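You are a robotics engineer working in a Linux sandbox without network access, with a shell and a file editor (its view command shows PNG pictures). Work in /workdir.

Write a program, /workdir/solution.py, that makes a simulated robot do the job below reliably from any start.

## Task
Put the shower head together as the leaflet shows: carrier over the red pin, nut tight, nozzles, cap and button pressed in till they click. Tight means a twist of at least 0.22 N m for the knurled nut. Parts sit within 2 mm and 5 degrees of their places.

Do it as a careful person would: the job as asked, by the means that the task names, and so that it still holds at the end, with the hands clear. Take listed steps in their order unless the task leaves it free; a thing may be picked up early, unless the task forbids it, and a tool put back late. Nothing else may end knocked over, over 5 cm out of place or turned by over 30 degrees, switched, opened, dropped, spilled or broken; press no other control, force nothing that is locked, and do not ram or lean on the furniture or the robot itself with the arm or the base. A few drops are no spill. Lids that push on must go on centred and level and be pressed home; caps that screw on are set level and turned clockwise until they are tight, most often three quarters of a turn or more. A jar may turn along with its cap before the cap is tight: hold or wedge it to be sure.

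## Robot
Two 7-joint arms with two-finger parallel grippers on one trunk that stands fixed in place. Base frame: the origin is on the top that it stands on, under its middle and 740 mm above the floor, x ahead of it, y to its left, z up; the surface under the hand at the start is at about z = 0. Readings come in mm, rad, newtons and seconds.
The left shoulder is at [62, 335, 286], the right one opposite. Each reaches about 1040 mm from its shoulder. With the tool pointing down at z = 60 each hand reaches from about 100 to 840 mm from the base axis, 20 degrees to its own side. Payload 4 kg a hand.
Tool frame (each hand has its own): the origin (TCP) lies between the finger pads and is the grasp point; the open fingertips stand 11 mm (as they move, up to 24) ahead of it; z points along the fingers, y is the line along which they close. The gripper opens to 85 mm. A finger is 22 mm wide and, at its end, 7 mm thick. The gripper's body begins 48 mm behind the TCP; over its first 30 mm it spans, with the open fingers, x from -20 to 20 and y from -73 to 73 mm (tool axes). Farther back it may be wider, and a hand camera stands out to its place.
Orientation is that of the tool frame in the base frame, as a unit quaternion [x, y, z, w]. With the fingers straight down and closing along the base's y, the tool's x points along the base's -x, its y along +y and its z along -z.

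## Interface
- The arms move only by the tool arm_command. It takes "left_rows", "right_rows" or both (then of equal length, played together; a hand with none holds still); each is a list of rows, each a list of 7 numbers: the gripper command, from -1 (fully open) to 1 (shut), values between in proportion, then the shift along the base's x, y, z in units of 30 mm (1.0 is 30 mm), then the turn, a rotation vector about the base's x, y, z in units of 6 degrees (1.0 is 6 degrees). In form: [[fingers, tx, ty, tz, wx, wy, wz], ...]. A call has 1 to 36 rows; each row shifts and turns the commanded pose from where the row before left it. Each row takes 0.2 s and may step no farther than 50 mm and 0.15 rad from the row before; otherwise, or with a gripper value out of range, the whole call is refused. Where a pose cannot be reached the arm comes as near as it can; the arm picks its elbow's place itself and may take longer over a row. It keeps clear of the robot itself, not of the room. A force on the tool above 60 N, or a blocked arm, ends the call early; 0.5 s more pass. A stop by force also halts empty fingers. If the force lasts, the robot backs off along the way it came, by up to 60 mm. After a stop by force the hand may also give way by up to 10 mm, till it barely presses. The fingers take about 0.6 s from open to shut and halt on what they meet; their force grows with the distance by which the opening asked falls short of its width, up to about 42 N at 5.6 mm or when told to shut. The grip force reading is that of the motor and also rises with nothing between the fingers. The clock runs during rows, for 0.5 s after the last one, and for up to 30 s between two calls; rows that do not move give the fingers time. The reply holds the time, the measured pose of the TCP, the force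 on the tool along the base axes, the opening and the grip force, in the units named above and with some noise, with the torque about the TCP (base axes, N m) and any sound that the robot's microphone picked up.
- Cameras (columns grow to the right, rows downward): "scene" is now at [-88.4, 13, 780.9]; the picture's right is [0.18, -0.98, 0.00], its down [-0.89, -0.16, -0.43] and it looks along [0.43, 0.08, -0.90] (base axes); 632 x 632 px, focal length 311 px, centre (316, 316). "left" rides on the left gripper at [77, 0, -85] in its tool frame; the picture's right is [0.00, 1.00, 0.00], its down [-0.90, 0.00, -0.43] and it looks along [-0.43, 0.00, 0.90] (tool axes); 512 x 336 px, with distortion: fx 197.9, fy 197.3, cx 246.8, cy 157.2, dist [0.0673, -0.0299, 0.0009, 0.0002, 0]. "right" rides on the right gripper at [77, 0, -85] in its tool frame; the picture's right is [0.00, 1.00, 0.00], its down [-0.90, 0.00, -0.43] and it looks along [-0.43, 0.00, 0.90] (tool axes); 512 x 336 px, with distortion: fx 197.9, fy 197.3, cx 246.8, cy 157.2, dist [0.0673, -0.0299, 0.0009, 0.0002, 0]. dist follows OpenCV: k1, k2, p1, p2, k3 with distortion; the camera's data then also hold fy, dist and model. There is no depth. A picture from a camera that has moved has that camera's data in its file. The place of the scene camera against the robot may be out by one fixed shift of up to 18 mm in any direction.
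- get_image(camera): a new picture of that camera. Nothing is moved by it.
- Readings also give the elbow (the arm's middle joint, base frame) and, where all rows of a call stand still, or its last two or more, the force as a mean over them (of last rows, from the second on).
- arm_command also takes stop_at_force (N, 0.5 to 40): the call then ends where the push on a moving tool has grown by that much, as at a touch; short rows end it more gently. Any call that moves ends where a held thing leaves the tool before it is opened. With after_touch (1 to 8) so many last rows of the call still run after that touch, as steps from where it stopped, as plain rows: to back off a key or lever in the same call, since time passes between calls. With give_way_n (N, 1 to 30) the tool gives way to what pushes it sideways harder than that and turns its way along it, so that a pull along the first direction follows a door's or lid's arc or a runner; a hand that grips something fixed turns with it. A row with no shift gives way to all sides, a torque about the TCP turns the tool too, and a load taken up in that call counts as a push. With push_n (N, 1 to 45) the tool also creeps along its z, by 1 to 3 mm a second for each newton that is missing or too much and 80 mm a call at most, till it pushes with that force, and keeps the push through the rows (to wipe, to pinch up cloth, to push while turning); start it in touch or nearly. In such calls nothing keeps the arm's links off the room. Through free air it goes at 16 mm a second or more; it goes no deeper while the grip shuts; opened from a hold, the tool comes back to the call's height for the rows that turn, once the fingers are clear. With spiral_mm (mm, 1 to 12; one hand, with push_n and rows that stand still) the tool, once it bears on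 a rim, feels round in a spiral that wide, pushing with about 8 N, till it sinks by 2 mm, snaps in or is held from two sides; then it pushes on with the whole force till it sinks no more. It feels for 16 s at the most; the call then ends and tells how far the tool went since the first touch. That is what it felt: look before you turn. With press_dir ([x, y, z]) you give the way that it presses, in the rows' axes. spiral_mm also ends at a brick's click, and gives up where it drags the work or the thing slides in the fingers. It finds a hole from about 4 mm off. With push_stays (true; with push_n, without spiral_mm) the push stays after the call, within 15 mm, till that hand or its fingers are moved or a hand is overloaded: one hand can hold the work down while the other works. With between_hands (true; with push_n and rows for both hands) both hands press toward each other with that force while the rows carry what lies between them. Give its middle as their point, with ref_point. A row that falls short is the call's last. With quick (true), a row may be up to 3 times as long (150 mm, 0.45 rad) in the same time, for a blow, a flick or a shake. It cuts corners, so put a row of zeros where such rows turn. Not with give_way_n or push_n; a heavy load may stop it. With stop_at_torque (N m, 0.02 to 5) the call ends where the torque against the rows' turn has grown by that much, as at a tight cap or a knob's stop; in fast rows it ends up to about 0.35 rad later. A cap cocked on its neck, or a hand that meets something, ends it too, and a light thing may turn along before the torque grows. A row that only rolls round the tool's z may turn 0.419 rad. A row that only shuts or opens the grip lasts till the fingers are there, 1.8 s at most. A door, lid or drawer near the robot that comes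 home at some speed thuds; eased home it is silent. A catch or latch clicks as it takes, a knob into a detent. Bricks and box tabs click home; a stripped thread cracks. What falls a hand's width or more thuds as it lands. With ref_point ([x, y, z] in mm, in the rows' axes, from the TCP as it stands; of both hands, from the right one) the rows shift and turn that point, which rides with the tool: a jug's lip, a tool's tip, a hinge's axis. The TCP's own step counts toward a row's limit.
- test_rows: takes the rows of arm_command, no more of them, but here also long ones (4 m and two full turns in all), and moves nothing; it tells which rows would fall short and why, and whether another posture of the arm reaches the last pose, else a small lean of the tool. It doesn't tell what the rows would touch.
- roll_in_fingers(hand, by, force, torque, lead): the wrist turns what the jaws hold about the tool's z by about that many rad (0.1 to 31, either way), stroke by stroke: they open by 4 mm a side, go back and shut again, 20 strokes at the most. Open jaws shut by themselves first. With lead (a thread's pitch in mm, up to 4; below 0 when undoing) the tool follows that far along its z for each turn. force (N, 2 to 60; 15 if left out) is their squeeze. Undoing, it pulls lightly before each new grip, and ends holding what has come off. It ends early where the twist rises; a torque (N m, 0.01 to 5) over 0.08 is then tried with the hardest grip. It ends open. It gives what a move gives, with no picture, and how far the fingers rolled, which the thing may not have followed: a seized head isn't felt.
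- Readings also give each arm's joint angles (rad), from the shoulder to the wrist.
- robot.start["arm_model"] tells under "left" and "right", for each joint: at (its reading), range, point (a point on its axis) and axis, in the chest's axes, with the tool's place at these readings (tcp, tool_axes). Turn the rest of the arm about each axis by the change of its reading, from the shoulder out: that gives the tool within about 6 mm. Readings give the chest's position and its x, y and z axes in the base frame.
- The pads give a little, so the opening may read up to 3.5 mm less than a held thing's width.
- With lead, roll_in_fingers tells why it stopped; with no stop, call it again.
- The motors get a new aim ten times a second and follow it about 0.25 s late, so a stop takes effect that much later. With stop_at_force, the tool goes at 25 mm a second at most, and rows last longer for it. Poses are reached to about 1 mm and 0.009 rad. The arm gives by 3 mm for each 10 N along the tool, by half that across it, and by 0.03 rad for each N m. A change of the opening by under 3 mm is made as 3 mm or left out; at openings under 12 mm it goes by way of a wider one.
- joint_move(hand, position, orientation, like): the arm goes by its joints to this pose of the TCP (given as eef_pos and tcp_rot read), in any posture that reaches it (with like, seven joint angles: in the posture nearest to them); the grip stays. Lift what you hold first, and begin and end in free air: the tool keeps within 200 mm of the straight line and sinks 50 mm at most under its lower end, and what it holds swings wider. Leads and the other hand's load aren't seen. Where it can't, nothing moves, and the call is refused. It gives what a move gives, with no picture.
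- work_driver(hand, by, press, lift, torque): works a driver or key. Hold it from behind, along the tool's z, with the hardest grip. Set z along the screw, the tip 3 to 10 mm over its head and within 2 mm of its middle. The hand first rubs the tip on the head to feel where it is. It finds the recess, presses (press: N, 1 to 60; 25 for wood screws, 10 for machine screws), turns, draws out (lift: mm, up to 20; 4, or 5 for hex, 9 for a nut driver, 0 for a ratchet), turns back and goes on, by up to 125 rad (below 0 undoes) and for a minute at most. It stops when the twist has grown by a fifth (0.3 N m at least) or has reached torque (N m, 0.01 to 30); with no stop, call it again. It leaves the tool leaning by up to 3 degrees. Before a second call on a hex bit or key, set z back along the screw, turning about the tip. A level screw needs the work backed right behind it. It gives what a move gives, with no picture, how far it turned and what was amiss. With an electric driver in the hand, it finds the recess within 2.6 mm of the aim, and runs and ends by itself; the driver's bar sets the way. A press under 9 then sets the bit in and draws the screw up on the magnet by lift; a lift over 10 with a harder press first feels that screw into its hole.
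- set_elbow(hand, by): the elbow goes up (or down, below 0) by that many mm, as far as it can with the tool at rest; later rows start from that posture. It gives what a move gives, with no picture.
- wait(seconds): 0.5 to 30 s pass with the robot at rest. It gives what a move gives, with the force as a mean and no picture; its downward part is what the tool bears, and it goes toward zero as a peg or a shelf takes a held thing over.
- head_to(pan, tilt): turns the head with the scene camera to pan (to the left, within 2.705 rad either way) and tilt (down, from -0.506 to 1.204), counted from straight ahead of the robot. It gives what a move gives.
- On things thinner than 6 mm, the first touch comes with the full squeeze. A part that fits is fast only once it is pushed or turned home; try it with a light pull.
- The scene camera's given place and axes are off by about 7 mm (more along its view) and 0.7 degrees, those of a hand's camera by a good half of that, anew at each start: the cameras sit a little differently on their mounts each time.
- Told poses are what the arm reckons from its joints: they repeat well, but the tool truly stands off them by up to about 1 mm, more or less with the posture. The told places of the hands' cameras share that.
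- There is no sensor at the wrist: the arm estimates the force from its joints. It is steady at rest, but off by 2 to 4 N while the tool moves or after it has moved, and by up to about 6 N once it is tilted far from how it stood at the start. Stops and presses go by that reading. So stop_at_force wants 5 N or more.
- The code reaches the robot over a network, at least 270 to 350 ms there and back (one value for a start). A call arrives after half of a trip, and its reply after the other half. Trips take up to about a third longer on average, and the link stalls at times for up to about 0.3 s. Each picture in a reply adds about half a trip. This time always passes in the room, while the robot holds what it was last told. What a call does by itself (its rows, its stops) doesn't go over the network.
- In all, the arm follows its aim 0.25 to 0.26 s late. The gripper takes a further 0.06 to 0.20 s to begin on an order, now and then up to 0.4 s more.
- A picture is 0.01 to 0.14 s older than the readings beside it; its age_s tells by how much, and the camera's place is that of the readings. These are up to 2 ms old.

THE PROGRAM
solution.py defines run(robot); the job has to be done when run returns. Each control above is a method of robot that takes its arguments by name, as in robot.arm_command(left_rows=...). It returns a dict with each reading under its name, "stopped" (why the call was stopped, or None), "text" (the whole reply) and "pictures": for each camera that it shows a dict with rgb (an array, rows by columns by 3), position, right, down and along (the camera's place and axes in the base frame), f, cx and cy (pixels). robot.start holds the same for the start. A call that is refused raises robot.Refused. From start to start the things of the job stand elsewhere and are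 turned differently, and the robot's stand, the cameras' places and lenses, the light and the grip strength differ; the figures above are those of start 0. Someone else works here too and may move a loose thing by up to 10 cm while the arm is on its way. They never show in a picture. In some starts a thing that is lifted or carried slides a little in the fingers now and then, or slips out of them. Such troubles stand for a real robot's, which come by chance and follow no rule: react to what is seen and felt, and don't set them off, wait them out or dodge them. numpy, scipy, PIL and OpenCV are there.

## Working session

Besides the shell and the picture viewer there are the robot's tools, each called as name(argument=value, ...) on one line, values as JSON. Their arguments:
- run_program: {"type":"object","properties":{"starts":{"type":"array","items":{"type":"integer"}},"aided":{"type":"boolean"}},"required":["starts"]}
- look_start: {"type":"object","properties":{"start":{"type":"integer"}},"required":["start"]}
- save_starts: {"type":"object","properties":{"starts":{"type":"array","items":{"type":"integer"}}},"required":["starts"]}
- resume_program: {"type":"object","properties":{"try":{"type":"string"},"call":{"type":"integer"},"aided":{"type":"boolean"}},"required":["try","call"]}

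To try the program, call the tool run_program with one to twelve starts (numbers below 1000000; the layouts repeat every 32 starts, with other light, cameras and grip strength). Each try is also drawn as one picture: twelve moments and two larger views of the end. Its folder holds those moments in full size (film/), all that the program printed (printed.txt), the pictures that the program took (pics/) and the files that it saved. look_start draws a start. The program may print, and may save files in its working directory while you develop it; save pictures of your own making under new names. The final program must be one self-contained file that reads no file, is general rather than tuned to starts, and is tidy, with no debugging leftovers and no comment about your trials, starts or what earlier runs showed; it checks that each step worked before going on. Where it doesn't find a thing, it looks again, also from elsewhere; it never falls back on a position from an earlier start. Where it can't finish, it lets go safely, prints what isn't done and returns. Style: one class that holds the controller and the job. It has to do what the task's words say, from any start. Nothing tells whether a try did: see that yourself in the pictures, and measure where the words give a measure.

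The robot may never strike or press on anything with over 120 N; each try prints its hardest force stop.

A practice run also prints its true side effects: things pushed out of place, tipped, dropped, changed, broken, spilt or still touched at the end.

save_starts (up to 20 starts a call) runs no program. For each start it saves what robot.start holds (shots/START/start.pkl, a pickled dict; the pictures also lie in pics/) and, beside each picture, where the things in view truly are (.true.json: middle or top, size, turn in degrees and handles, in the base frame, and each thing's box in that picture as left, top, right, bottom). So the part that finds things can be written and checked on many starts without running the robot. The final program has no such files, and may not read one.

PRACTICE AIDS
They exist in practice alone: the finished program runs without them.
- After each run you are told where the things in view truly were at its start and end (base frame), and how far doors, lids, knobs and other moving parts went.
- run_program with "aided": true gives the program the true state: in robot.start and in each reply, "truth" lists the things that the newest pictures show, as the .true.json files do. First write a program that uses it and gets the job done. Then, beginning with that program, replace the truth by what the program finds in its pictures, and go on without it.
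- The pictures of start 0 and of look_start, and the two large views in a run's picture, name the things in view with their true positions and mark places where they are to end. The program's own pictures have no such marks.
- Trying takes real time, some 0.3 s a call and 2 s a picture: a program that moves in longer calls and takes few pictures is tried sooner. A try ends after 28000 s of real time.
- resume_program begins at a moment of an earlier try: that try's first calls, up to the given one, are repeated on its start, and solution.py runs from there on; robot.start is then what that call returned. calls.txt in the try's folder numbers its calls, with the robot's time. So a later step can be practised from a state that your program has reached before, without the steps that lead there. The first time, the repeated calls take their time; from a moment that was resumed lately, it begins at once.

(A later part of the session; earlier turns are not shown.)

```bash
cd /workdir && sed -n 1,520p solution.py
```

```text
"""Puts the shower head together in the order of its leaflet.

Lengths are in mm and angles in degrees. A pose is a 4x4 matrix. A part's own frame lies in the
middle of its underside; the body's frame lies on the table under the stud, x along the handle.
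"""
from collections import namedtuple
from functools import lru_cache
from itertools import product

import cv2
import numpy as np
from numpy.linalg import inv, norm
from scipy.ndimage import gaussian_filter1d
from scipy.optimize import least_squares
from scipy.spatial.transform import Rotation

# ---------------------------------------------------------------------------------- geometry

DOWN = np.diag([1.0, -1.0, -1.0, 1.0])


def pose(xyz=(0, 0, 0), yaw=0.0, tilt=0.0):
    """A pose turned by yaw about the vertical, with its x axis raised by tilt."""
    cy, cp = np.cos(np.radians([yaw, tilt]))
    sy, sp = np.sin(np.radians([yaw, tilt]))
    return np.array([[cy * cp, -sy, -cy * sp, xyz[0]], [sy * cp, cy, -sy * sp, xyz[1]],
                     [sp, 0, cp, xyz[2]], [0, 0, 0, 1]])


def nudge(change):
    """The pose for a shift and a rotation vector, given as six numbers."""
    result = pose(change[:3])
    result[:3, :3] = Rotation.from_rotvec(change[3:6], degrees=True).as_matrix()
    return result


def raised(frame, height):
    return pose((0, 0, height)) @ frame


def transform(frame, points):
    return np.asarray(points, float) @ frame[:3, :3].T + frame[:3, 3]


def yaw_of(frame):
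    return np.degrees(np.arctan2(frame[1, 0], frame[0, 0]))


def tilt_of(frame):
    return np.degrees(np.arccos(np.clip(frame[2, 2], -1, 1)))


def turn_between(first, second):
    return Rotation.from_matrix(second[:3, :3] @ first[:3, :3].T).as_rotvec(degrees=True)


def distance(first, second):
    """How far apart two poses are, seen from above."""
    return norm(first[:2, 3] - second[:2, 3])


def polar(radius, angle, z=0.0):
    return radius * np.cos(np.radians(angle)), radius * np.sin(np.radians(angle)), z


def lattice(xs, ys, zs):
    return np.stack(np.meshgrid(xs, ys, zs, indexing='ij'), -1).reshape(-1, 3).astype(float)


def circle(radius, near_z, far_z=None, at=(0, 0), sign=0):
    """Outline rows: x, y, outward normal, height on the camera's side and on the other, sign.

    The sign is 1 where the picture is brighter outside the line, -1 where darker, else 0.
    """
    angles = np.linspace(0, 2 * np.pi, int(12 + 1.2 * radius), endpoint=False)
    normals = np.stack([np.cos(angles), np.sin(angles)], 1)
    rest = np.tile([near_z, near_z if far_z is None else far_z, sign], (len(angles), 1))
    return np.hstack([at[:2] + radius * normals, normals, rest])


def loop(radius, z):
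    """Points on a level circle."""
    return circle(radius, z)[:, [0, 1, 4]]


def square(half, z):
    sides = ((1, 0), (0, 1), (-1, 0), (0, -1))
    return np.array([[half * nx - s * ny, half * ny + s * nx, nx, ny, z, z, 0]
                     for nx, ny in sides for s in np.linspace(-0.9, 0.9, 18) * half])


def block(frame, x, y, top, half=(0, 0), radius=0, bore=-1e3):
    """An obstacle that stands on the table: a box with rounded sides, a cylinder or a tube."""
    return [*transform(frame, (x, y, 0))[:2], np.radians(yaw_of(frame)), *half, radius, bore, top]


def gaps(points, blocks):
    """For each obstacle and each point, the gap between them; below 0 if the point is inside."""
    x, y, yaw, half_x, half_y, radius, bore, top = np.array(blocks).T[:, :, None]
    dx, dy = points[:, 0] - x, points[:, 1] - y
    along = np.abs(dx * np.cos(yaw) + dy * np.sin(yaw)) - half_x
    across = np.abs(dy * np.cos(yaw) - dx * np.sin(yaw)) - half_y
    beside = np.hypot(along.clip(0), across.clip(0)) + np.maximum(along, across).clip(None, 0)
    return np.maximum(np.maximum(beside - radius, bore - beside), points[:, 2] - top)


def clearance(points, blocks):
    return gaps(points, blocks).min()


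def floor_under(points, blocks):
    """The height of the table, or of the highest obstacle, at each point."""
    return np.max((gaps(points * (1, 1, 0), blocks) < 0) * np.array(blocks)[:, -1:], axis=0)


# ---------------------------------------------------------------------------------- the robot

SHOULDERS = {'left': np.array([60.0, 330.0, 286.0]), 'right': np.array([60.0, -330.0, 286.0])}
UPPER_ARM, FOREARM, HAND_LENGTH = 420.8, 314.3, 309.5
FULL_OPENING = 85.0
FINGER_HALF_WIDTH = 11.0


def posture(hand, tool):
    """Joint angles (rad) for a tool pose with the elbow straight up; None if out of reach."""
    side = 1 if hand == 'left' else -1
    wrist = tool[:3, 3] - HAND_LENGTH * tool[:3, 2] - SHOULDERS[hand]
    span, azimuth = norm(wrist), np.arctan2(wrist[1], wrist[0])
    if not 265 < span < 724:
        return None
    elbow = np.arccos((span ** 2 - UPPER_ARM ** 2 - FOREARM ** 2) / (2 * UPPER_ARM * FOREARM))
    lift = np.arccos(wrist[2] / span) - np.arctan2(FOREARM * np.sin(elbow),
                                                   UPPER_ARM + FOREARM * np.cos(elbow))
    forearm = Rotation.from_euler('ZY', [azimuth, lift + elbow]).as_matrix()
    rest = forearm.T @ tool[:3, :3] @ np.diag([-1.0, -1.0, 1.0])
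    twist, bend, roll = Rotation.from_matrix(rest).as_euler('ZYZ')
    if abs(twist) > np.pi / 2:
        twist, bend, roll = twist - np.sign(twist) * np.pi, -bend, roll - np.sign(roll) * np.pi
    if not -1.6 < side * azimuth < 2.0 or abs(bend) > 1.95 or abs(roll) > 2.8:
        return None
    return np.array([-side * azimuth, lift, 0, elbow, side * twist, bend, side * roll])


def tool_at(hand, angles):
    """The tool pose for some joint angles (rad)."""
    side = 1 if hand == 'left' else -1
    azimuth, lift, swivel, elbow, twist, bend, roll = np.degrees(angles)
    return (pose(SHOULDERS[hand], -side * azimuth, -lift)
            @ pose((0, 0, UPPER_ARM), side * swivel, -elbow)
            @ pose((0, 0, FOREARM), side * twist, -bend)
            @ pose((0, 0, HAND_LENGTH), side * roll + 180))


def summit(start, goal, rise):
    """The posture halfway between two others, raised at the shoulder by rise (rad)."""
    return (start + goal) / 2 - (0, rise, 0, 0, 0, 0, 0)


def rise_between(hand, start, goal, points, blocks):
    """The rise that a joint move needs halfway, so that the tool's points clear the obstacles."""
    def room(angles):
        return gaps(transform(tool_at(hand, angles), points), blocks).min(1)

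    needed = np.minimum(room(start), room(goal)).clip(None, 25) - 6
    lacks = {}
    for rise in (0, 0.12, 0.25, 0.4):
        way = np.linspace([start, goal], summit(start, goal, rise), 12).reshape(-1, 7)
        lacks[rise] = max(np.max(needed - room(angles)) for angles in way)
        if lacks[rise] < 0:
            break
    return min(lacks, key=lacks.get)


def heading(hand, point):
    """The direction from a hand's shoulder to a point."""
    away = point - SHOULDERS[hand]
    return np.degrees(np.arctan2(away[1], away[0]))


def pose_cost(hand, way, points, blocks):
    """How awkward the first of some tool poses is; infinite if the arm cannot take them all."""
    postures = []
    for tool in way:
        postures.append(posture(hand, tool))
        if postures[-1] is None:
            return np.inf
    points = np.vstack([transform(tool, points) for tool in way])
    room = gaps(points, blocks).min(1)
    if min(room.min(), points[:, 2].min()) < 0.8:
        return np.inf
    inward, _, _, elbow, twist, _, roll = postures[0]
    return (3 * np.sum((12 - room).clip(0)) + abs(roll) + 4 * abs(twist)
            + 20 * max(0.7 - elbow, 0) + 20 * max(inward - 1.3, 0))


def fingertip(opening):
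    """How far the fingertips stand ahead of the TCP; they swing forward as they close."""
    return np.sqrt(56.8 ** 2 - (opening / 2 - 5.5) ** 2) - 32.1


def finger_sections(opening):
    """Cross-sections of a finger, from its tip back: z, half width, inner y and outer y."""
    tip, inner = fingertip(opening), opening / 2
    return [(tip, 11, inner, inner + 7), (tip - 5, 11, inner, inner + 8),
            (tip - 8, 11, inner, inner + 13), (tip - 26, 11, inner, inner + 14),
            (tip - 36, 19, inner, inner + 28), (-48, 20, min(inner, 12), min(inner + 56, 73)),
            (-78, 20, 0, 73)]


@lru_cache
def hand_points(opening):
    """Points on the fingers, the camera and the wrist, in the tool frame."""
    fingers = [lattice(np.linspace(-half, half, 5), (-outer, -inner, inner, outer), z)
               for z, half, inner, outer in finger_sections(opening)]
    camera = lattice((50, 100), (-48, 0, 48), (-125, -70))
    wrist = [polar(47, angle, z) for angle in range(0, 360, 30) for z in range(-330, -70, 50)]
    return np.vstack(fingers + [camera, wrist])


# ---------------------------------------------------------------------------------- the parts

# A pixel's colour is (log green/red, log green/blue, log brightness), less that of the table.
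COLOURS = {'table': (0, 0, 0), 'shade': (0, 0, -0.7), 'green': (0.29, 0.23, -0.1),
           'blue': (0.18, -0.42, -0.2), 'orange': (-0.6, 0.5, 0), 'red': (-0.7, 0, -0.4),
           'wood': (-0.45, 0.25, -0.2), 'tan': (-0.25, 0.1, 0.25), 'white': (-0.17, -0.14, 0.55),
           'beige': (-0.2, -0.06, 0.05), 'grey': (-0.16, -0.17, -0.25),
           'black': (-0.17, -0.14, -1.0)}
LABELS = {colour: label for label, colour in enumerate(COLOURS)}
HIDDEN = len(COLOURS)
TABLE, METAL = 'table shade', 'white beige grey black'

RAIN_POCKETS = [polar(40, angle) for angle in (30, 150, 270)]
JET_POCKETS = [polar(40, angle) for angle in (90, 210, 330)]
INLET, BUTTON_HOLE, PIN = (33.7, 0), (119, 0), (-49.2, 0)
PIN_HOLE = circle(4, 8.8, at=PIN, sign=1)


def pockets(rain_radius, jet_radius, z):
    return np.vstack([circle(rain_radius, z, at=at, sign=1) for at in RAIN_POCKETS]
                     + [circle(jet_radius, z, at=at, sign=1) for at in JET_POCKETS])


# band: the radii and height of the top's coloured area; rim and holes: outlines;
# hubs: discs (radius, z) that hide what lies behind them; width: between the fingers;
# grip: the least, the usual and the greatest height of the fingertips in a grip;
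# profile: the circles (radius, z) that bound a part that is no plain cylinder
Part = namedtuple('Part', 'radius height colour band rim width grip holes hubs profile',
                  defaults=((), (), ()))
PARTS = {
    'filter': Part(11, 20, 'tan', (0, 10.5, 20), circle(11, 0, 20), 22, (3, 12, 16)),
    'limiter': Part(7.3, 14, 'green', (3, 7, 14), circle(7.3, 0, 14), 14.6, (3, 7.5, 10.5)),
    'ring': Part(64.5, 6, 'red', (59, 64, 5),
                 np.vstack([circle(64.5, 1, 5), circle(58.5, 5, 1)]), 6, (1.2, 1.2, 2.5)),
    'carrier': Part(63.5, 21, 'grey black', (53, 63, 8.8), circle(63.5, 0, 8.8), 19, (11, 11, 15),
                    pockets(11.7, 9.7, 8.8), [(10.5, 21)], [(63.5, 0), (63.5, 8.8)]),
    'rain nozzle': Part(11, 17, 'white', (0, 10.5, 17), circle(11, 0, 17), 22, (3, 8, 13)),
    'jet nozzle': Part(8.8, 17, 'blue', (0, 8.5, 17), circle(8.8, 0, 17), 17.6, (3, 8, 13)),
    'spray face': Part(68.5, 28.3, 'white', (54, 68, 19.6), circle(68.5, 0, 19.6), 35.4,
                       (21, 21, 24), pockets(11.85, 9.8, 19.6), [(19, 28.3)],
                       [(68.5, 0), (68.5, 19.6)]),
    'nut': Part(18, 11.7, 'black grey', (7, 17.5, 11.7), circle(17.8, 0, 11.7), 35.5, (3, 3, 8.5)),
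    'cap': Part(15, 14, 'beige grey black tan', (0, 13, 14), circle(13, 14), 30, (3, 5, 9),
                profile=[(11.8, 0), (15, 6.5), (15, 12.5), (13.5, 14)]),
    'button': Part(10.5, 15.3, 'orange wood', (0, 10, 14), circle(10.5, 7, 13), 21, (3, 5, 9.5),
                   profile=[(7.9, 0), (10.5, 4.5), (10.5, 15), (9, 15.3)]),
}
DISCS = ('ring', 'carrier', 'spray face')
# The radii between which a top shows a recess or holes, and how uneven they make it look in a
# blurred picture; the underside of such a part is plain.
MARKS = {'filter': (5, 9, 0.25), 'rain nozzle': (5, 8.5, 0.035), 'jet nozzle': (3.5, 6.6, 0.032),
         'nut': (8, 14.5, 0.45)}
PLAIN = 0.016
# The tilts at which a part can lie on a level surface and be told from each other by its shape.
LIES = {'cap': (0, 54, 90, 180), 'button': (0, 66, 90, 180), **dict.fromkeys(DISCS, (0,))}
RING_WALL, REST_HEIGHT, COLLAR_TOP = 61.5, 12.0, 46.0

BODY_OUTLINE = np.vstack(
    [circle(54, 46, sign=1), circle(58, 46), square(80, 6.7), circle(11.55, 25.5, at=INLET, sign=1)]
    + [circle(3.7, 9.5, at=at, sign=-1) for at in product((-68, 68), repeat=2)])


@lru_cache
def hull_points(name):
    """Points round a part, counted from its middle."""
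    part = PARTS[name]
    profile = part.profile or [(part.radius, 0), (part.radius, part.height)]
    return np.array([polar(radius, angle, z - part.height / 2) for radius, z in profile
                     for angle in range(0, 360, 10 if name in DISCS else 24)])


def outer_points(name):
    """Points round a part in its own frame."""
    return hull_points(name) + (0, 0, PARTS[name].height / 2)


def lying(name, centre, yaw, tilt):
    """The pose of a part that has its middle at centre."""
    return pose(centre, yaw, tilt) @ pose((0, 0, -PARTS[name].height / 2))


def turned_over(thing):
    return thing._replace(pose=thing.pose @ pose((0, 0, PARTS[thing.name].height), 0, 180))


def middle_of(thing):
    return transform(thing.pose, (0, 0, PARTS[thing.name].height / 2))


def underside(name, frame):
    """The height of a part's lowest point."""
    return transform(frame, outer_points(name))[:, 2].min()


def on_table(name, spot, yaw, tilt):
    """The pose of a part that touches the table, with its middle over a spot."""
    frame = lying(name, spot, yaw, tilt)
    return raised(frame, -underside(name, frame))


def body_pattern():
    """Where the blue plate, the metal and the bare table show round the body."""
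    plate = lattice(np.arange(-75, 76, 10), np.arange(-75, 76, 10), 6.7)
    plate = plate[(norm(plate[:, :2], axis=1) > 84) & (np.abs(plate[:, :2]).min(1) > 25)]
    around = square(88, 0)[:, [0, 1, 4]]
    bowl = loop(56, 46)[::2]
    handle = lattice(np.arange(100, 210, 10), (-8, 8), 37)
    return [(plate, 'blue', 2), (around, TABLE, 1), (bowl, METAL, 1), (handle, METAL, 1)]


def leaflet_pattern():
    """Where paper and table show; the frame lies in the middle of the sheet's lower edge."""
    across, slope = np.linspace(-200, 200, 21), pose(tilt=63)
    sheet = transform(slope, lattice((15, 60, 150, 280), across, 0))
    ends = transform(slope, lattice(np.arange(10, 290, 30), (-222, 222), 0))
    return [(sheet, METAL, 3), (lattice(-12, across, 0), TABLE, 1), (ends, TABLE, 1)]


def rest_pattern():
    """Where the long bars of the ring's rest, an H of wood, and the table beside them show."""
    along = np.arange(-62, 63, 4)
    return [(lattice((-39, -31, 31, 39), along, REST_HEIGHT), 'wood tan orange', 2),
            (lattice((-43, -27, 27, 43), along, REST_HEIGHT), TABLE, 1)]


def rest_blocks(rest):
    return [block(rest, x, 0, REST_HEIGHT, half=half)
            for x, half in ((-35, (5, 65)), (0, (30, 5)), (35, (5, 65)))]


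def body_blocks(body):
    """The plate and its screws, the bowl, its wall, the stud, the pin and the handle."""
    return [block(body, 0, 0, 7, half=(80, 80)),
            *(block(body, *at, 10, radius=5) for at in product((-68, 68), repeat=2)),
            block(body, 0, 0, 26.5, radius=70), block(body, 0, 0, 40, radius=70, bore=54),
            block(body, 0, 0, COLLAR_TOP, radius=58, bore=54), block(body, 0, 0, 46, radius=8),
            block(body, 0, 0, 73, radius=5), block(body, *PIN, 56, radius=5),
            block(body, 145, 0, 38, half=(80, 16)), block(body, 172, 0, 22, half=(19, 26))]


def part_blocks(thing):
    name, frame, (x, y, _) = thing.name, thing.pose, middle_of(thing)
    points = transform(frame, outer_points(name))
    radius = norm(points[:, :2] - (x, y), axis=1).max()
    bore = 58 if name == 'ring' else -1e3
    return [block(pose(), x, y, points[:, 2].max(), radius=radius, bore=bore),
            *(block(frame, 0, 0, frame[2, 3] + top, radius=hub) for hub, top in PARTS[name].hubs)]


def leaflet_blocks(leaflet):
    """The sloping leaflet, and all that is behind it."""
    return [*(block(leaflet, (195 + front) / 2, 0, 2 * front + 27, half=((195 - front) / 2, 230))
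              for front in np.arange(0, 135, 13.5)), block(leaflet, 700, 0, 2000, half=(500, 2000))]


LOOSE_PARTS = block(pose(), 0, 0, 45, radius=3000)
ROBOT_BLOCKS = [block(pose(), x, y, 900, radius=radius)
                for x, y, radius in ((0, 0, 62), (60, 330, 68), (60, -330, 68))]

# ---------------------------------------------------------------------------------- vision

View = namedtuple('View', 'camera lens rgb labels')
# What is known round a part that has fallen: obstacles, its middle when fitted, other parts of
# its kind, and guesses that have proved wrong.
Setting = namedtuple('Setting', 'blocks seat twins misjudged')
Thing = namedtuple('Thing', 'name pose score inspected', defaults=(False,))


def project(view, points):
    """Pixel positions of points in the base frame; those behind the camera land far outside."""
    local = (points - view.camera[:3, 3]) @ view.camera[:3, :3]
    depth = np.maximum(local[..., 2], 1e-3)
    x, y = local[..., 0] / depth, local[..., 1] / depth
    fx, fy, cx, cy, k1, k2, p1, p2, k3 = view.lens
    r2 = np.minimum(x * x + y * y, 3.0)
    gain = 1 + r2 * (k1 + r2 * (k2 + r2 * k3)) + 2 * (p1 * y + p2 * x).clip(-0.01, 0.01)
    return np.stack([cx + fx * (x * gain + p2 * r2), cy + fy * (y * gain + p1 * r2)], -1)


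def make_view(picture, mount):
    """A picture with its camera's mount corrected and each pixel's nearest colour."""
    camera = pose(picture['position'])
    camera[:3, :3] = np.transpose([picture['right'], picture['down'], picture['along']])
    lens = (picture['f'], picture.get('fy', picture['f']), picture['cx'], picture['cy'],
            *picture.get('dist', [0.0] * 5))
    rgb = np.asarray(picture['rgb'], np.float32)
    logs = np.log(cv2.GaussianBlur(cv2.resize(rgb, None, fx=2, fy=2), (0, 0), 0.9) + 8)
    shades = np.dstack([logs[..., 1] - logs[..., 0], logs[..., 1] - logs[..., 2], logs.mean(2)])
    tint = shades[..., :2]
    greenish = shades[(tint.min(2) > 0) & (tint.sum(2) > 0.24) & (logs[..., 1] > 4)]
    if len(greenish):
        shades -= np.median(greenish[::7], axis=0)
    gaps = [np.square(shades - np.float32(colour)) @ np.float32([1, 1, 0.03])
            for colour in COLOURS.values()]
    return View(camera @ nudge(mount), lens, rgb / 255, np.argmin(gaps, axis=0).astype(np.uint8))


def hide(view, corners):
    """Marks what lies within some corners as unseen."""
    pixels = (2 * project(view, corners) + 0.5).clip(-9999, 9999)
    hull = cv2.convexHull(pixels.round().astype(np.int32))
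    cv2.fillConvexPoly(view.labels, hull, HIDDEN)
    cv2.polylines(view.labels, [hull], True, HIDDEN, 9)


def hide_fingers(view, tool, opening):
    sections = finger_sections(opening)
    for side, pair in product((-1, 1), zip(sections, sections[1:])):
        corners = [lattice((-half, half), (side * inner, side * outer), z)
                   for z, half, inner, outer in pair]
        hide(view, transform(tool, np.vstack(corners)))


def labels_at(view, points):
    column, row = np.moveaxis((2 * project(view, points) + 1).clip(-1, 9999).astype(int), -1, 0)
    rows, columns = view.labels.shape
    inside = (row > 5) & (row < rows - 6) & (column > 5) & (column < columns - 6)
    return np.where(inside, view.labels[row * inside, column * inside], HIDDEN)


def shows(labels, colours, unseen=0.0):
    """1 where a label is one of the colours, 0 where it is another, unseen where it is hidden."""
    return np.float32([name in colours.split() for name in COLOURS] + [unseen])[labels]


def colour_share(view, name, frame, colours):
    """How much of what the camera sees of a part's top shows one of the colours."""
    inner, outer, z = PARTS[name].band
    labels = labels_at(view, transform(frame, loop((inner + 2 * outer) / 3, z)))
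    return shows(labels, colours).sum() / max(np.sum(labels != HIDDEN), 1)


def rgb_at(view, pixels):
    pixels = pixels.astype(np.float32)
    return cv2.remap(view.rgb, pixels[..., 0], pixels[..., 1], cv2.INTER_LINEAR,
                     borderMode=cv2.BORDER_REPLICATE)


def ground_map(view, centre, reach, z, cell):
    """The labels on a level square, and the points they belong to."""
    steps = np.arange(-reach, reach + cell, cell)
    points = lattice(centre[0] + steps, centre[1] + steps, z).reshape(len(steps), len(steps), 3)
    return labels_at(view, points), points


def band_mean(image, inner, outer, cell):
    """For each cell, the image's mean between two radii round it."""
    steps = np.arange(-int(outer / cell) - 1, int(outer / cell) + 2) * cell
    radius = np.hypot(*np.meshgrid(steps, steps))
    kernel = (np.minimum(radius - inner, outer - radius) / cell + 0.5).clip(0, 1)
    return cv2.filter2D(image, -1, np.float32(kernel / kernel.sum()))


def detect_discs(view, centre, reach, cell=2.0):
    """The ring, the carrier and the spray face, each as a band of its colour."""
    things = []
    for name, base in [('ring', REST_HEIGHT), *product(DISCS, [0])]:
        part = PARTS[name]
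        inner, outer, z = part.band
        labels, points = ground_map(view, centre, reach + 80, base + z, cell)
        score = band_mean(shows(labels, part.colour, 0.3), inner, outer, cell) * (
            band_mean(shows(labels, TABLE, 0.5), outer + 8, outer + 16, cell) / 0.7).clip(0, 1) ** 2
        place = points.reshape(-1, 3)[score.argmax()]
        if score.max() > 0.4 and norm(place[:2] - centre[:2]) < reach:
            things.append(Thing(name, pose((*place[:2], base)), float(score.max())))
    things.sort(key=lambda thing: thing.score)
    return list({thing.name: thing for thing in things}.values())


def name_blob(labels, width, pixel):
    """Which small part a blob is, by its colours and its width; blur narrows a dark one."""
    for name, least in (('limiter', 0.25), ('jet nozzle', 0.25), ('button', 0.2), ('filter', 0.5)):
        if shows(labels, PARTS[name].colour).mean() > least and width < 34:
            return name
    if shows(labels, 'white').mean() > 0.35 and width < 29:
        return 'rain nozzle'
    dark = shows(labels, 'black grey').mean() > 0.8
    return 'nut' if dark and width + 2.5 * pixel > 32 else 'cap'


def detect_small_parts(view, centre, reach, cell=1.5):
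    """The small parts, each as an island in the table's colour."""
    labels, points = ground_map(view, centre, reach + 40, 9, cell)
    count, islands, boxes, _ = cv2.connectedComponentsWithStats(np.uint8(1 - shows(labels, TABLE)))
    things = []
    for index in range(1, count):
        if boxes[index, 2:4].max() * cell > 70 or boxes[index, 4] * cell ** 2 < 110:
            continue
        area, colours = points[islands == index], labels[islands == index]
        sight = area.mean(0) - view.camera[:3, 3]
        frame = pose(yaw=np.degrees(np.arctan2(sight[1], sight[0])))
        local = area @ frame[:3, :3]
        place = transform(frame, (local.min(0) + local.max(0)) / 2) * (1, 1, 0)
        pixel = norm(sight) / view.lens[0]
        width = np.ptp(local[:, 1]) + cell - pixel
        fill = len(area) * cell ** 2 / np.prod(np.ptp(local[:, :2], axis=0) + cell)
        if norm(place[:2] - centre[:2]) < reach and 8 < width < 48 and HIDDEN not in colours:
            things.append(Thing(name_blob(colours, width, pixel), pose(place), float(fill)))
    return things
```

```bash
cd /workdir && sed -n 520,1010p solution.py
```

```text
def detect_parts(view, centre, reach, names):
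    """The parts within reach of centre. One that is not among the names is the mirroring cap."""
    discs = detect_discs(view, centre, reach)
    return discs + [thing if thing.name in names else thing._replace(name='cap')
                    for thing in detect_small_parts(view, centre, reach)
                    if all(distance(thing.pose, disc.pose) > 66 for disc in discs)]


def match_pattern(view, pattern, guess, reach, turn):
    """The pose near the guess at which the pattern's colours fit best, and the share that fits."""
    total = sum(weight for _, _, weight in pattern)
    for count in (9, 5, 5):
        shifts = lattice(*(np.linspace(-r, r, 2 * count + 1) for r in reach), 0)
        trials = []
        for yaw in np.linspace(-turn, turn, max(7, int(turn / 3) + 1)):
            scores = sum(weight * shows(labels_at(view, transform(
                guess, shifts[:, None] + transform(pose(yaw=yaw), points))), colours, 0.4).mean(1)
                for points, colours, weight in pattern)
            trials.append((scores.max() / total, yaw, shifts[scores.argmax()]))
        score, yaw, shift = max(trials, key=lambda trial: trial[0])
        guess, reach, turn = guess @ pose(shift, yaw), np.divide(reach, count - 2), min(turn / 2, 6)
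    return guess, score


def detect_body(view, centre, reach):
    """The body's pose within reach of centre, and the share of its pattern that fits."""
    labels, points = ground_map(view, centre, reach + 150, 15, 4.0)
    score = (band_mean(shows(labels, 'blue'), 75, 105, 4.0)
             * band_mean(shows(labels, METAL), 0, 55, 4.0)
             * band_mean(shows(labels, TABLE, 0.5), 120, 150, 4.0))
    guess = pose((*points.reshape(-1, 3)[score.argmax(), :2], 0))
    return match_pattern(view, body_pattern(), guess, (40, 40), 180)


def turn_to_pin(views, body):
    """Of the four turns that fit the body's square plate, the one with the red pin in its place."""
    spots = lattice(PIN[0] + np.arange(-10, 11, 2), np.arange(-10, 11, 2), 53)

    def red(frame):
        return sum(shows(labels_at(view, transform(frame, spots)), 'red').sum() for view in views)

    return max((body @ pose(yaw=yaw) for yaw in range(0, 360, 90)), key=red)


def outline_points(view, outline, frame, hubs=()):
    """An outline's points and normals in its own frame, and which of them the camera sees."""
    eye = transform(inv(frame), view.camera[:3, 3])
    near = ((eye[:2] - outline[:, :2]) * outline[:, 2:4]).sum(1) > 0
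    points = np.column_stack([outline[:, :2], np.where(near, outline[:, 4], outline[:, 5])])
    seen = labels_at(view, transform(frame, points)) != HIDDEN
    for radius, z in hubs:
        crossing = points + (eye - points) * ((z - points[:, 2:]) / (eye[2] - points[:, 2:]))
        seen &= (points[:, 2] >= z) | (norm(crossing[:, :2], axis=1) > radius)
    return points, np.column_stack([outline[:, 2:4], np.zeros(len(outline))]), seen


def find_edges(view, outline, frame, hubs, reach):
    """For the outline's visible points, the picture's edges within reach pixels across it."""
    points, normals, seen = outline_points(view, outline, frame, hubs)
    pixels = project(view, transform(frame, points))
    along = project(view, transform(frame, points + 0.1 * np.cross((0, 0, 1), normals))) - pixels
    along /= norm(along, axis=1, keepdims=True) + 1e-9
    across = along[:, ::-1] * (-1, 1)
    offsets = np.arange(-reach - 1, reach + 1.01, 0.25)
    line = pixels[:, None] + offsets[:, None] * across[:, None]
    profile = sum(rgb_at(view, line + step * along[:, None]) for step in (-1, 0, 1)) / 3
    slope = 4 * gaussian_filter1d(profile, 2.0, axis=1, order=1)
    sign = outline[:, 6:]
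    strength = np.where(sign == 0, norm(slope, axis=2) / np.sqrt(3), sign * slope.mean(2))
    before, middle, after = strength[:, 3:-5], strength[:, 4:-4], strength[:, 5:-3]
    peaks = middle * ((middle >= before) & (middle > after))
    best = np.arange(len(points)), np.argmax(peaks * np.exp(-(offsets[4:-4] / reach) ** 2), 1)
    curve = np.minimum(before[best] - 2 * middle[best] + after[best], -1e-9)
    offset = offsets[4:-4][best[1]] + 0.125 * ((before[best] - after[best]) / curve).clip(-1, 1)
    good = seen & (peaks[best] > 0.012)
    return points[good], (pixels + offset[:, None] * across)[good], across[good], seen.sum()


def fit_edges(scene, outline, hubs, spread, reaches):
    """The numbers for which scene(numbers), a list of (view, pose), puts the outline on edges.

    spread is how far each number may be from 0. Also gives the share of the outline that fits.
    """
    def misses(numbers, edges):
        return np.concatenate([((project(view, transform(frame, points)) - pixels) * across).sum(1)
                               for (view, frame), (points, pixels, across, _)
                               in zip(scene(numbers * spread), edges)])

    scaled = np.zeros(len(spread))
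    for reach in reaches:
        edges = [find_edges(view, outline, frame, hubs, reach)
                 for view, frame in scene(scaled * spread)]
        scaled = least_squares(lambda x: np.append(misses(x, edges), 0.2 * x), scaled,
                               loss='cauchy', f_scale=reach / 5).x
    visible = max(sum(edge[3] for edge in edges), len(outline) / 4)
    return scaled * spread, np.sum(np.abs(misses(scaled, edges)) < 0.8) / visible


def fit_pose(view, outline, frame, spread, hubs=(), reaches=(4, 2.5, 1.5)):
    """Refines a pose along and about its own axes, each by about its spread."""
    change, quality = fit_edges(lambda numbers: [(view, frame @ nudge(numbers))],
                                outline, hubs, np.array(spread, float), reaches)
    return frame @ nudge(change), quality


def contrast(view, outline, frame, hubs):
    """The mean difference in colour across an outline."""
    points, normals, seen = outline_points(view, outline, frame, hubs)
    sides = transform(frame, [points + normals, points - normals])
    outer, inner = rgb_at(view, project(view, sides))
    return np.sum(norm(outer - inner, axis=1) * seen) / max(seen.sum(), 1)


def locate(view, name, guess):
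    """The exact pose of a part lying flat near the guess, and the share of outline that fits."""
    part = PARTS[name]
    frame, quality = fit_pose(view, part.rim, guess, (5, 5, 0, 0, 0, 0))
    if len(part.holes):
        frame = max((frame @ pose(yaw=yaw) for yaw in range(120)),
                    key=lambda trial: contrast(view, part.holes, trial, part.hubs))
        frame, quality = fit_pose(view, np.vstack([part.rim, part.holes]), frame,
                                  (2, 2, 0, 0, 0, 3), part.hubs, (2.5, 1.5))
    if name == 'carrier':
        frame = max((frame @ pose(yaw=yaw) for yaw in (0, 120, 240)),
                    key=lambda trial: contrast(view, PIN_HOLE, trial, part.hubs))
    return frame, quality


RAYS = np.array([polar(1, angle)[:2] for angle in range(0, 360, 15)], np.float32)


def hulls(name, lies):
    """For each lie, which is a row of a part's middle and its axis, the points round the middle."""
    axes = lies[:, 3:]
    across = np.cross(axes, (0.6, 0.8, 0.03))
    across /= norm(across, axis=1, keepdims=True)
    return hull_points(name) @ np.stack([across, np.cross(axes, across), axes], 1)


def contours(view, name, lies):
    """For each lie, the part's silhouette and the rim of its nearer end: pixels and normals."""
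    centres, axes = lies[:, :3], lies[:, 3:]
    middle = project(view, centres)[:, None]
    pixels = np.float32(project(view, centres[:, None] + hulls(name, lies)) - middle)
    radii = ((pixels @ RAYS.T).max(1)[:, None] / (RAYS @ RAYS.T).clip(0.01)).min(2)
    count = np.sum(hull_points(name)[:, 2] == hull_points(name)[0, 2])
    top_nearer = np.sum(axes * (view.camera[:3, 3] - centres), axis=1) > 0
    rim = np.where(top_nearer[:, None, None], pixels[:, -count:], pixels[:, :count])
    along = np.roll(rim, 1, axis=1) - np.roll(rim, -1, axis=1)
    normals = along[..., ::-1] * (-1, 1) / (norm(along, axis=2, keepdims=True) + 1e-6)
    return (middle + radii[..., None] * RAYS, RAYS), (middle + rim, normals)


def sample(image, contour, offset):
    """An image's values at a distance outside a contour."""
    pixels, normals = contour
    return cv2.remap(image, np.float32(pixels + offset * normals), None, cv2.INTER_LINEAR)


def edge_on(rgb, contour, width, strong):
    """From 0 to 1, how strong an edge there is at each point of a contour, and how exact."""
    steps = np.diff([sample(rgb, contour, offset) for offset in (-width, 0, width)], axis=0)
    aside = norm(steps[0] - steps[1], axis=2) / (norm(steps, axis=3).sum(0) + 1e-3)
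    strength = np.tanh(norm(steps.sum(0), axis=2) / strong)
    return strength, strength * (1 - 0.75 * aside)


def lie_fit(views, name, lies, blur):
    """How well the pictures show a part in each lie, by its colour and its edges."""
    fits, weights, width = 0, 0, 0.8 + blur
    for view in views:
        outline, rim = contours(view, name, lies)
        scale = view.lens[0] / norm(lies[:, None, :3] - view.camera[:3, 3], axis=2, keepdims=True)
        layers = np.dstack([shows(view.labels, PARTS[name].colour), shows(view.labels, TABLE),
                            view.labels != HIDDEN])
        layers = cv2.resize(layers, None, fx=0.5, fy=0.5, interpolation=cv2.INTER_AREA)
        layers, rgb = (cv2.GaussianBlur(image, (0, 0), blur) for image in (layers, view.rgb))
        core, inside, outside = (sample(layers, outline, offset) for offset in (
            -(3 if name == 'ring' else 4.5) * scale, -width, width))
        seen = inside[..., 2] * outside[..., 2]
        own = ((core[..., 0] * seen).sum(1) / (0.6 * seen.sum(1) + 1e-6)).clip(0, 1)
        strength, exact = edge_on(rgb, outline, width, 0.15)
        fit = (0.35 + 0.25 * exact + 0.3 * edge_on(rgb, rim, width, 0.07)[1].mean(1, keepdims=True)
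               + 0.3 * (outside - inside)[..., 1] - 0.5 * outside[..., 0] * (1 - 0.7 * strength))
        fits += own * np.mean(fit * seen, axis=1)
        weights += seen.mean(1)
    return fits / np.maximum(weights, 1.5)


def doubt(name, lies, setting):
    """What speaks against each lie: it has proved wrong, is sunk in an obstacle or in mid-air."""
    part, centres = PARTS[name], lies[:, :3]
    against = sum(0.1 * (norm(centres - middle_of(thing), axis=1) < 7)
                  * (np.abs(lies[:, 3:] @ thing.pose[:3, 2]) > 0.9) for thing in setting.misjudged)
    if name in DISCS:
        return against
    core = (centres[:, None] + 0.6 * hulls(name, lies)[:, ::3]).reshape(-1, 3)
    room = np.minimum(gaps(core, setting.blocks).min(0), core[:, 2]).reshape(len(lies), -1).min(1)
    astray = norm(centres - setting.seat, axis=1) > 10
    return against + 0.05 * np.maximum(-1 - room, room - 0.5 * part.radius - 4).clip(0) * astray


def settle(name, lies, blocks, tilt):
    """Makes lies rest at a tilt on what is under them; without a tilt, keeps discs face up."""
    if tilt is not None:
        lies[:, 3:5] *= np.sin(np.radians(tilt)) / (norm(lies[:, 3:5], axis=1)[:, None] + 1e-9)
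        lies[:, 5] = np.cos(np.radians(tilt))
        lies[:, 2] = (0 if name in DISCS else floor_under(lies[:, :3], blocks)) - underside(
            name, lying(name, (0, 0, 0), 0, tilt))
    elif name in DISCS:
        lies[lies[:, 5] < 0.5 * norm(lies[:, 3:], axis=1), 5] = 4
    lies[:, 3:] /= norm(lies[:, 3:], axis=1, keepdims=True)


def best_lie(views, name, centre, reach, setting, tilt):
    """The pose within reach of centre that fits best, resting at a tilt or free, and its fit."""
    random, radius = np.random.default_rng(0), PARTS[name].radius
    count = int(1500 + reach ** 2 * (1.5 if tilt is None else 0.5))
    lies = np.hstack([centre + random.uniform(-reach, reach, (count, 3)),
                      random.normal(size=(count, 3))])
    lies[:, 2] = (random.uniform(3, 80, count) if name in DISCS else
                  random.uniform(0, radius + 10, count) + floor_under(lies[:, :3], setting.blocks))
    for spread in (4, 4, 3, 3, 2, 2, 1.5, 1.5, 1, 0.7, 0.5, 0.3):
        settle(name, lies, setting.blocks, tilt)
        fits = lie_fit(views, name, lies, max(0.7 * spread, 0.6))
        order = np.argsort(-fits)[:600]
        lies, fits = lies[order], fits[order] - doubt(name, lies[order], setting)
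        lies = lies[np.argsort(-fits)]
        _, distinct = np.unique(np.round(lies[:, :3] / (2 * spread)), axis=0, return_index=True)
        best = lies[np.sort(distinct)[:32]]
        fresh = np.repeat(best, 640 // len(best), 0)
        fresh += spread * random.normal(size=fresh.shape) / np.repeat([1, radius], 3)
        fresh[::4, 3:] = random.normal(size=fresh[::4, 3:].shape)
        lies = np.vstack([best, fresh])
    x, y, z = best[0, 3:]
    yaw, tilt = np.degrees([np.arctan2(-y, -x), np.arccos(z)])
    return lying(name, best[0, :3], yaw, tilt), fits.max()


def find_lie(views, name, centre, reach, setting):
    """A part that may lie in any way within reach of centre: its likeliest pose, and its fit."""
    for view, twin in product(views, setting.twins):
        hide(view, transform(twin.pose, outer_points(name)))
    for view in views if name == 'button' else ():
        far_from_orange = cv2.blur(shows(view.labels, 'orange'), (45, 45)) < 0.04
        view.labels[far_from_orange & (view.labels == LABELS['wood'])] = LABELS['tan']
    free, free_fit = best_lie(views, name, centre, reach, setting, None)
    resting, resting_fit = max((best_lie(views, name, centre, reach, setting, tilt)
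                                for tilt in LIES.get(name, (0, 90))), key=lambda lie: lie[1])
    if resting_fit > free_fit - (0.12 if underside(name, free) < 4 else 0.04):
        return resting, resting_fit
    return free, free_fit


def marking(view, name, frame):
    """How uneven the upper end of a standing part looks where its top bears marks."""
    spots = np.array([polar(radius, angle, PARTS[name].height) for angle in range(0, 360, 5)
                      for radius in np.linspace(*MARKS[name][:2], 8)])
    shade = np.log(rgb_at(view, project(view, transform(frame, spots[None])))[0].mean(1) + 0.03)
    return np.std(shade - spots @ np.linalg.lstsq(spots, shade, rcond=None)[0])


def fit_held(view, name, tool, hold):
    """The pose in the tool frame of a held ring, carrier or spray face, and the share that fits."""
    part, pads = PARTS[name], pose((0, 0, fingertip(PARTS[name].width) - 3))

    def moved(numbers):
        return pads @ nudge(numbers) @ inv(pads) @ hold

    def refine(start):
        numbers, quality = fit_edges(lambda numbers: [(view, tool @ moved(start + numbers))],
                                     np.vstack([part.rim, *part.holes]), part.hubs, spread,
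                                     (4, 2.5, 1.5))
        return start + numbers, quality

    spread = np.array([2, 0.5, 1, 1, 2, 2])
    starts = [np.array([x, 0, 0, 0, 0, yaw]) for x, yaw in product((0, -4, 4), (0, -9, 9))]
    if name == 'ring':
        spread = np.array([3.0, 1, 2, 3, 3, 3])
        turns = np.arange(-12, 12.1, 1.5)
        trials = np.pad(lattice(turns, turns, turns), ((0, 0), (3, 0)))
        wall = np.vstack([loop(radius, z) for radius, z in product((59.5, 63.5), (1, 5))])[::3]
        red = shows(labels_at(view, np.array([transform(tool @ moved(trial), wall)
                                              for trial in trials])), part.colour, 0.5)
        starts[1:] = trials[np.argsort(-red.mean(1))[:4]]
    numbers, quality = max(map(refine, starts), key=lambda fit: fit[1])
    slid = name == 'ring' or np.abs(numbers).max() > 1.5
    return moved(numbers if slid else numbers * (0.7, 0, 0, 0, 0, 0.5)), quality


# ---------------------------------------------------------------------------------- steps and grips

# place: where the part's underside ends, on the body or on the carrier; yaws: how it may be
# turned there; entry: how far above its place it can first meet a rim; clicks: a push fit
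Step = namedtuple('Step', 'name place yaws entry clicks on_carrier', defaults=(False, False))
ANY_YAW = range(0, 360, 15)


def nozzle_step(name, pocket):
    angle = np.degrees(np.arctan2(pocket[1], pocket[0]))
    return Step(name, (*pocket[:2], 3), (angle - 90, angle + 90), 5.8, True, True)


STEPS = [Step('filter', (*INLET, 16), (0, 180), 9.5),
         Step('limiter', (*INLET, 31), (0, 180), 5),
         Step('ring', (0, 0, 40), ANY_YAW, 6),
         Step('carrier', (0, 0, 46), (0,), 27),
         *(nozzle_step('rain nozzle', pocket) for pocket in RAIN_POCKETS),
         *(nozzle_step('jet nozzle', pocket) for pocket in JET_POCKETS),
         Step('spray face', (0, 0, -6), (0, 120, 240), 17, on_carrier=True),
         Step('nut', (0, 0, 68), ANY_YAW, 5),
         Step('cap', (0, 0, 73.7), ANY_YAW, 6.2, True),
         Step('button', (*BUTTON_HOLE, 32.4), ANY_YAW, 5.4, True)]

# The nut is tight at NUT_TORQUE (N m); if it gets there within LEAST_NUT_TURN (rad), it binds.
THREAD_PITCH, NUT_TORQUE, LEAST_NUT_TURN = 1.25, 0.35, 10.0
# The height of the TCP in travel, and how far a part may have slid down in the fingers unseen.
HOVER, SLIDE = 135.0, 3.5
TILTS = (0, 8, -8, 15, -15, 22, -22, 30, -30, 38, 46, 54, 61, 68)
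# The tilts at which a part can be set down, each with a penalty for the work that is then left.
RESTS = {0: 0, 15: 25, -15: 25, 80: 100, -80: 100, 90: 105, -90: 105, 180: 200}

# hold: the part's pose in the tool frame; final: good for setting the part in its place
Grip = namedtuple('Grip', 'tool opening hold final')


def hover_over(tool):
    """The tool lifted, and drawn back along its fingers till it passes over everything."""
    tool = raised(tool, 25)
    return tool @ pose((0, 0, -np.clip((HOVER - tool[2, 3]) / -tool[2, 2], 0, 175)))


def viewpoint(tool):
    """Where the hand looks at a part from: with the camera straight over it, if it is upright."""
    return hover_over(tool) @ pose((0 if tilt_of(tool @ DOWN) > 1 else -60, 0, 0))


def stands(thing):
    """Whether a part is upright on the table, or the ring flat on its rest."""
    heights = (0, REST_HEIGHT) if thing.name == 'ring' else (0,)
    return any(np.allclose(thing.pose[2], (0, 0, 1, z), atol=0.01) for z in heights)


def slant_of(hold):
    """By how much a held part leans in the plane of the finger pads."""
    return np.degrees(np.arctan2(hold[0, 2], -hold[2, 2]))


def rests_for(name, hold, tilts=(-31, 62)):
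    """The ways to set a held part down that keep the tool's tilt within the given range."""
    if name in DISCS:
        return {0: 0}
    return {tilt: penalty for tilt, penalty in RESTS.items()
            if tilts[0] < (slant_of(hold) + tilt + 180) % 360 - 180 < tilts[1]}


def grips_for(thing, tilts, shifts):
    """Grips on a part, each with a penalty, for some tilts of the tool and shifts off the middle.

    A leaning finger holds the part near its lower corner.
    """
    name, part, base, centre = thing.name, PARTS[thing.name], thing.pose, middle_of(thing)
    least, usual, greatest = part.grip
    on_side, upset = 40 < tilt_of(base) < 140, tilt_of(base) > 40
    if upset:
        along_axis = np.degrees(np.arctan2(-base[0, 1], base[1, 1]))
        base = pose((*centre[:2], underside(name, base)), along_axis)
        least = usual = 2.5
        greatest = part.radius + 1.5 if on_side else greatest
    elif name == 'ring' and not stands(thing):
        least = usual = -2.0
    walls = (-RING_WALL, RING_WALL) if name == 'ring' else (0,)
    for tilt, yaw, shift, wall in product(tilts, ANY_YAW, shifts, walls):
        corner = FINGER_HALF_WIDTH * np.clip(tilt / 45, -1, 1)
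        overhang = (FINGER_HALF_WIDTH - abs(corner)) * np.sin(np.radians(abs(tilt)))
        skew = abs((yaw + 90) % 180 - 90) if on_side else 0
        width = np.hypot(part.width, part.height) if skew else part.width
        lowest = least if tilt else usual
        for height in np.arange(lowest, greatest + 0.1, 1.5 if greatest - lowest < 5 else 3):
            if on_side and skew < 80 and height > part.radius - 2:
                break
            tool = (base @ pose(polar(shift, yaw, height + overhang), yaw, tilt) @ DOWN
                    @ pose((corner, wall, -fingertip(part.width))))
            hold = inv(tool) @ thing.pose
            if not len(part.holes):
                hold = (pose(transform(inv(tool), centre)) @ DOWN
                        @ lying(name, (0, 0, 0), 0, -slant_of(hold)))
            final = stands(thing) and (name == 'ring' or not tilt and not shift)
            penalty = 5 * (height - lowest) + 2 * skew + (
                min(rests_for(name, hold).values(), default=300) + abs(tilt) / 4 if upset
                else abs(tilt) + 28 * bool(tilt))
            yield penalty, Grip(tool, width + 13, hold, final)
            yield penalty + 12, Grip(tool, width + 6, hold, final)


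# ---------------------------------------------------------------------------------- the job

class ShowerHeadJob:
    """Controls the robot and does the job. A step that goes wrong raises RuntimeError."""

    def __init__(self, robot):
        self.robot = robot
        self.state = robot.start
        self.hand = 'left'
        self.aim = {}
        self.opening = dict.fromkeys(SHOULDERS, FULL_OPENING)
        self.mount = {camera: np.zeros(6) for camera in ('scene', *SHOULDERS)}
        self.body = {}
        self.carrier = pose((0, 0, COLLAR_TOP))
        self.leaflet = None
        self.fixtures = []
        self.ring_rest = []
        self.nooks = []
        self.things = []
        self.fitted = []
        self.remaining = list(STEPS)
        self.upset = {}
        self.held = None
        self.hold = None
        self.clicked = False
        self.popped = 0
        self.marks = {}
        self.misjudged = []
        self.absent = []

    # ------------------------------------------------------------------------------ motion

    def call(self, control, **arguments):
        before = self.tool()
        self.state = getattr(self.robot, control)(**arguments)
        heard = ' '.join(line for line in self.state['text'].splitlines()
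                         if line.startswith('heard'))
        self.clicked |= 'snap' in heard or 'click' in heard
        self.popped += heard.count('pop')
        if self.held and (self.reading('gripper_width') < PARTS[self.held].width / 3
                          or 'left the tool' in (self.state['stopped'] or '')):
            self.upset[self.held] = ((0.25 * before + 0.75 * self.tool()) @ self.hold)[:3, 3]
            self.held, self.aim[self.hand] = None, self.tool()
            raise RuntimeError('it slipped out of the fingers')

    def reading(self, name):
        return self.state[f'{self.hand}_{name}']

    def tool(self):
        frame = pose(self.reading('eef_pos'))
        frame[:3, :3] = Rotation.from_quat(self.reading('tcp_rot')).as_matrix()
        return frame

    def is_at(self, target):
        return not self.state['stopped'] and norm(self.tool()[:3, 3] - target[:3, 3]) < 3

    def is_near(self, target, reach):
        tool = self.tool()
        return distance(tool, target) < reach and norm(turn_between(tool, target)) < 20

    def play(self, steps, **options):
        """Runs rows, each a shift and a rotation vector, with the working hand."""
        fingers = max(1 - 2 * self.opening[self.hand] / FULL_OPENING, -1)
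        rows = [[fingers, *(np.divide(step, (30, 30, 30, 6, 6, 6)).tolist())] for step in steps]
        self.call('arm_command', **{f'{self.hand}_rows': rows}, **options)

    def move(self, target, stride=35, **options):
        """Goes straight to a pose; tells whether the tool got there."""
        aim = self.aim[self.hand]
        way, turn = target[:3, 3] - aim[:3, 3], turn_between(aim, target)
        count = int(np.clip(np.ceil(max(norm(way) / stride, norm(turn) / 7)), 1, 36))
        self.play([np.append(way, turn) / count] * count, **options)
        short = self.state['stopped'] or 'out of reach' in self.state['text']
        there = not short and self.is_at(target)
        self.aim[self.hand] = target if there else self.tool()
        return there

    def lift(self, height, **options):
        """Goes straight up or down. After a push, the arm falls short at the first go upward."""
        target = raised(self.aim[self.hand], height)
        if not self.move(target, **options) and height > 0 and not self.state['stopped']:
            self.move(target, **options)

    def push(self, force, **options):
        self.play([np.zeros(6)] * (2 if options else 8), push_n=force, **options)
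        self.aim[self.hand] = self.tool()

    def swing(self, target, angles):
        """One joint move; tells whether the robot took it on."""
        try:
            self.call('joint_move', hand=self.hand, position=target[:3, 3].tolist(),
                      orientation=Rotation.from_matrix(target[:3, :3]).as_quat().tolist(),
                      like=angles.tolist())
        except self.robot.Refused:
            return False
```

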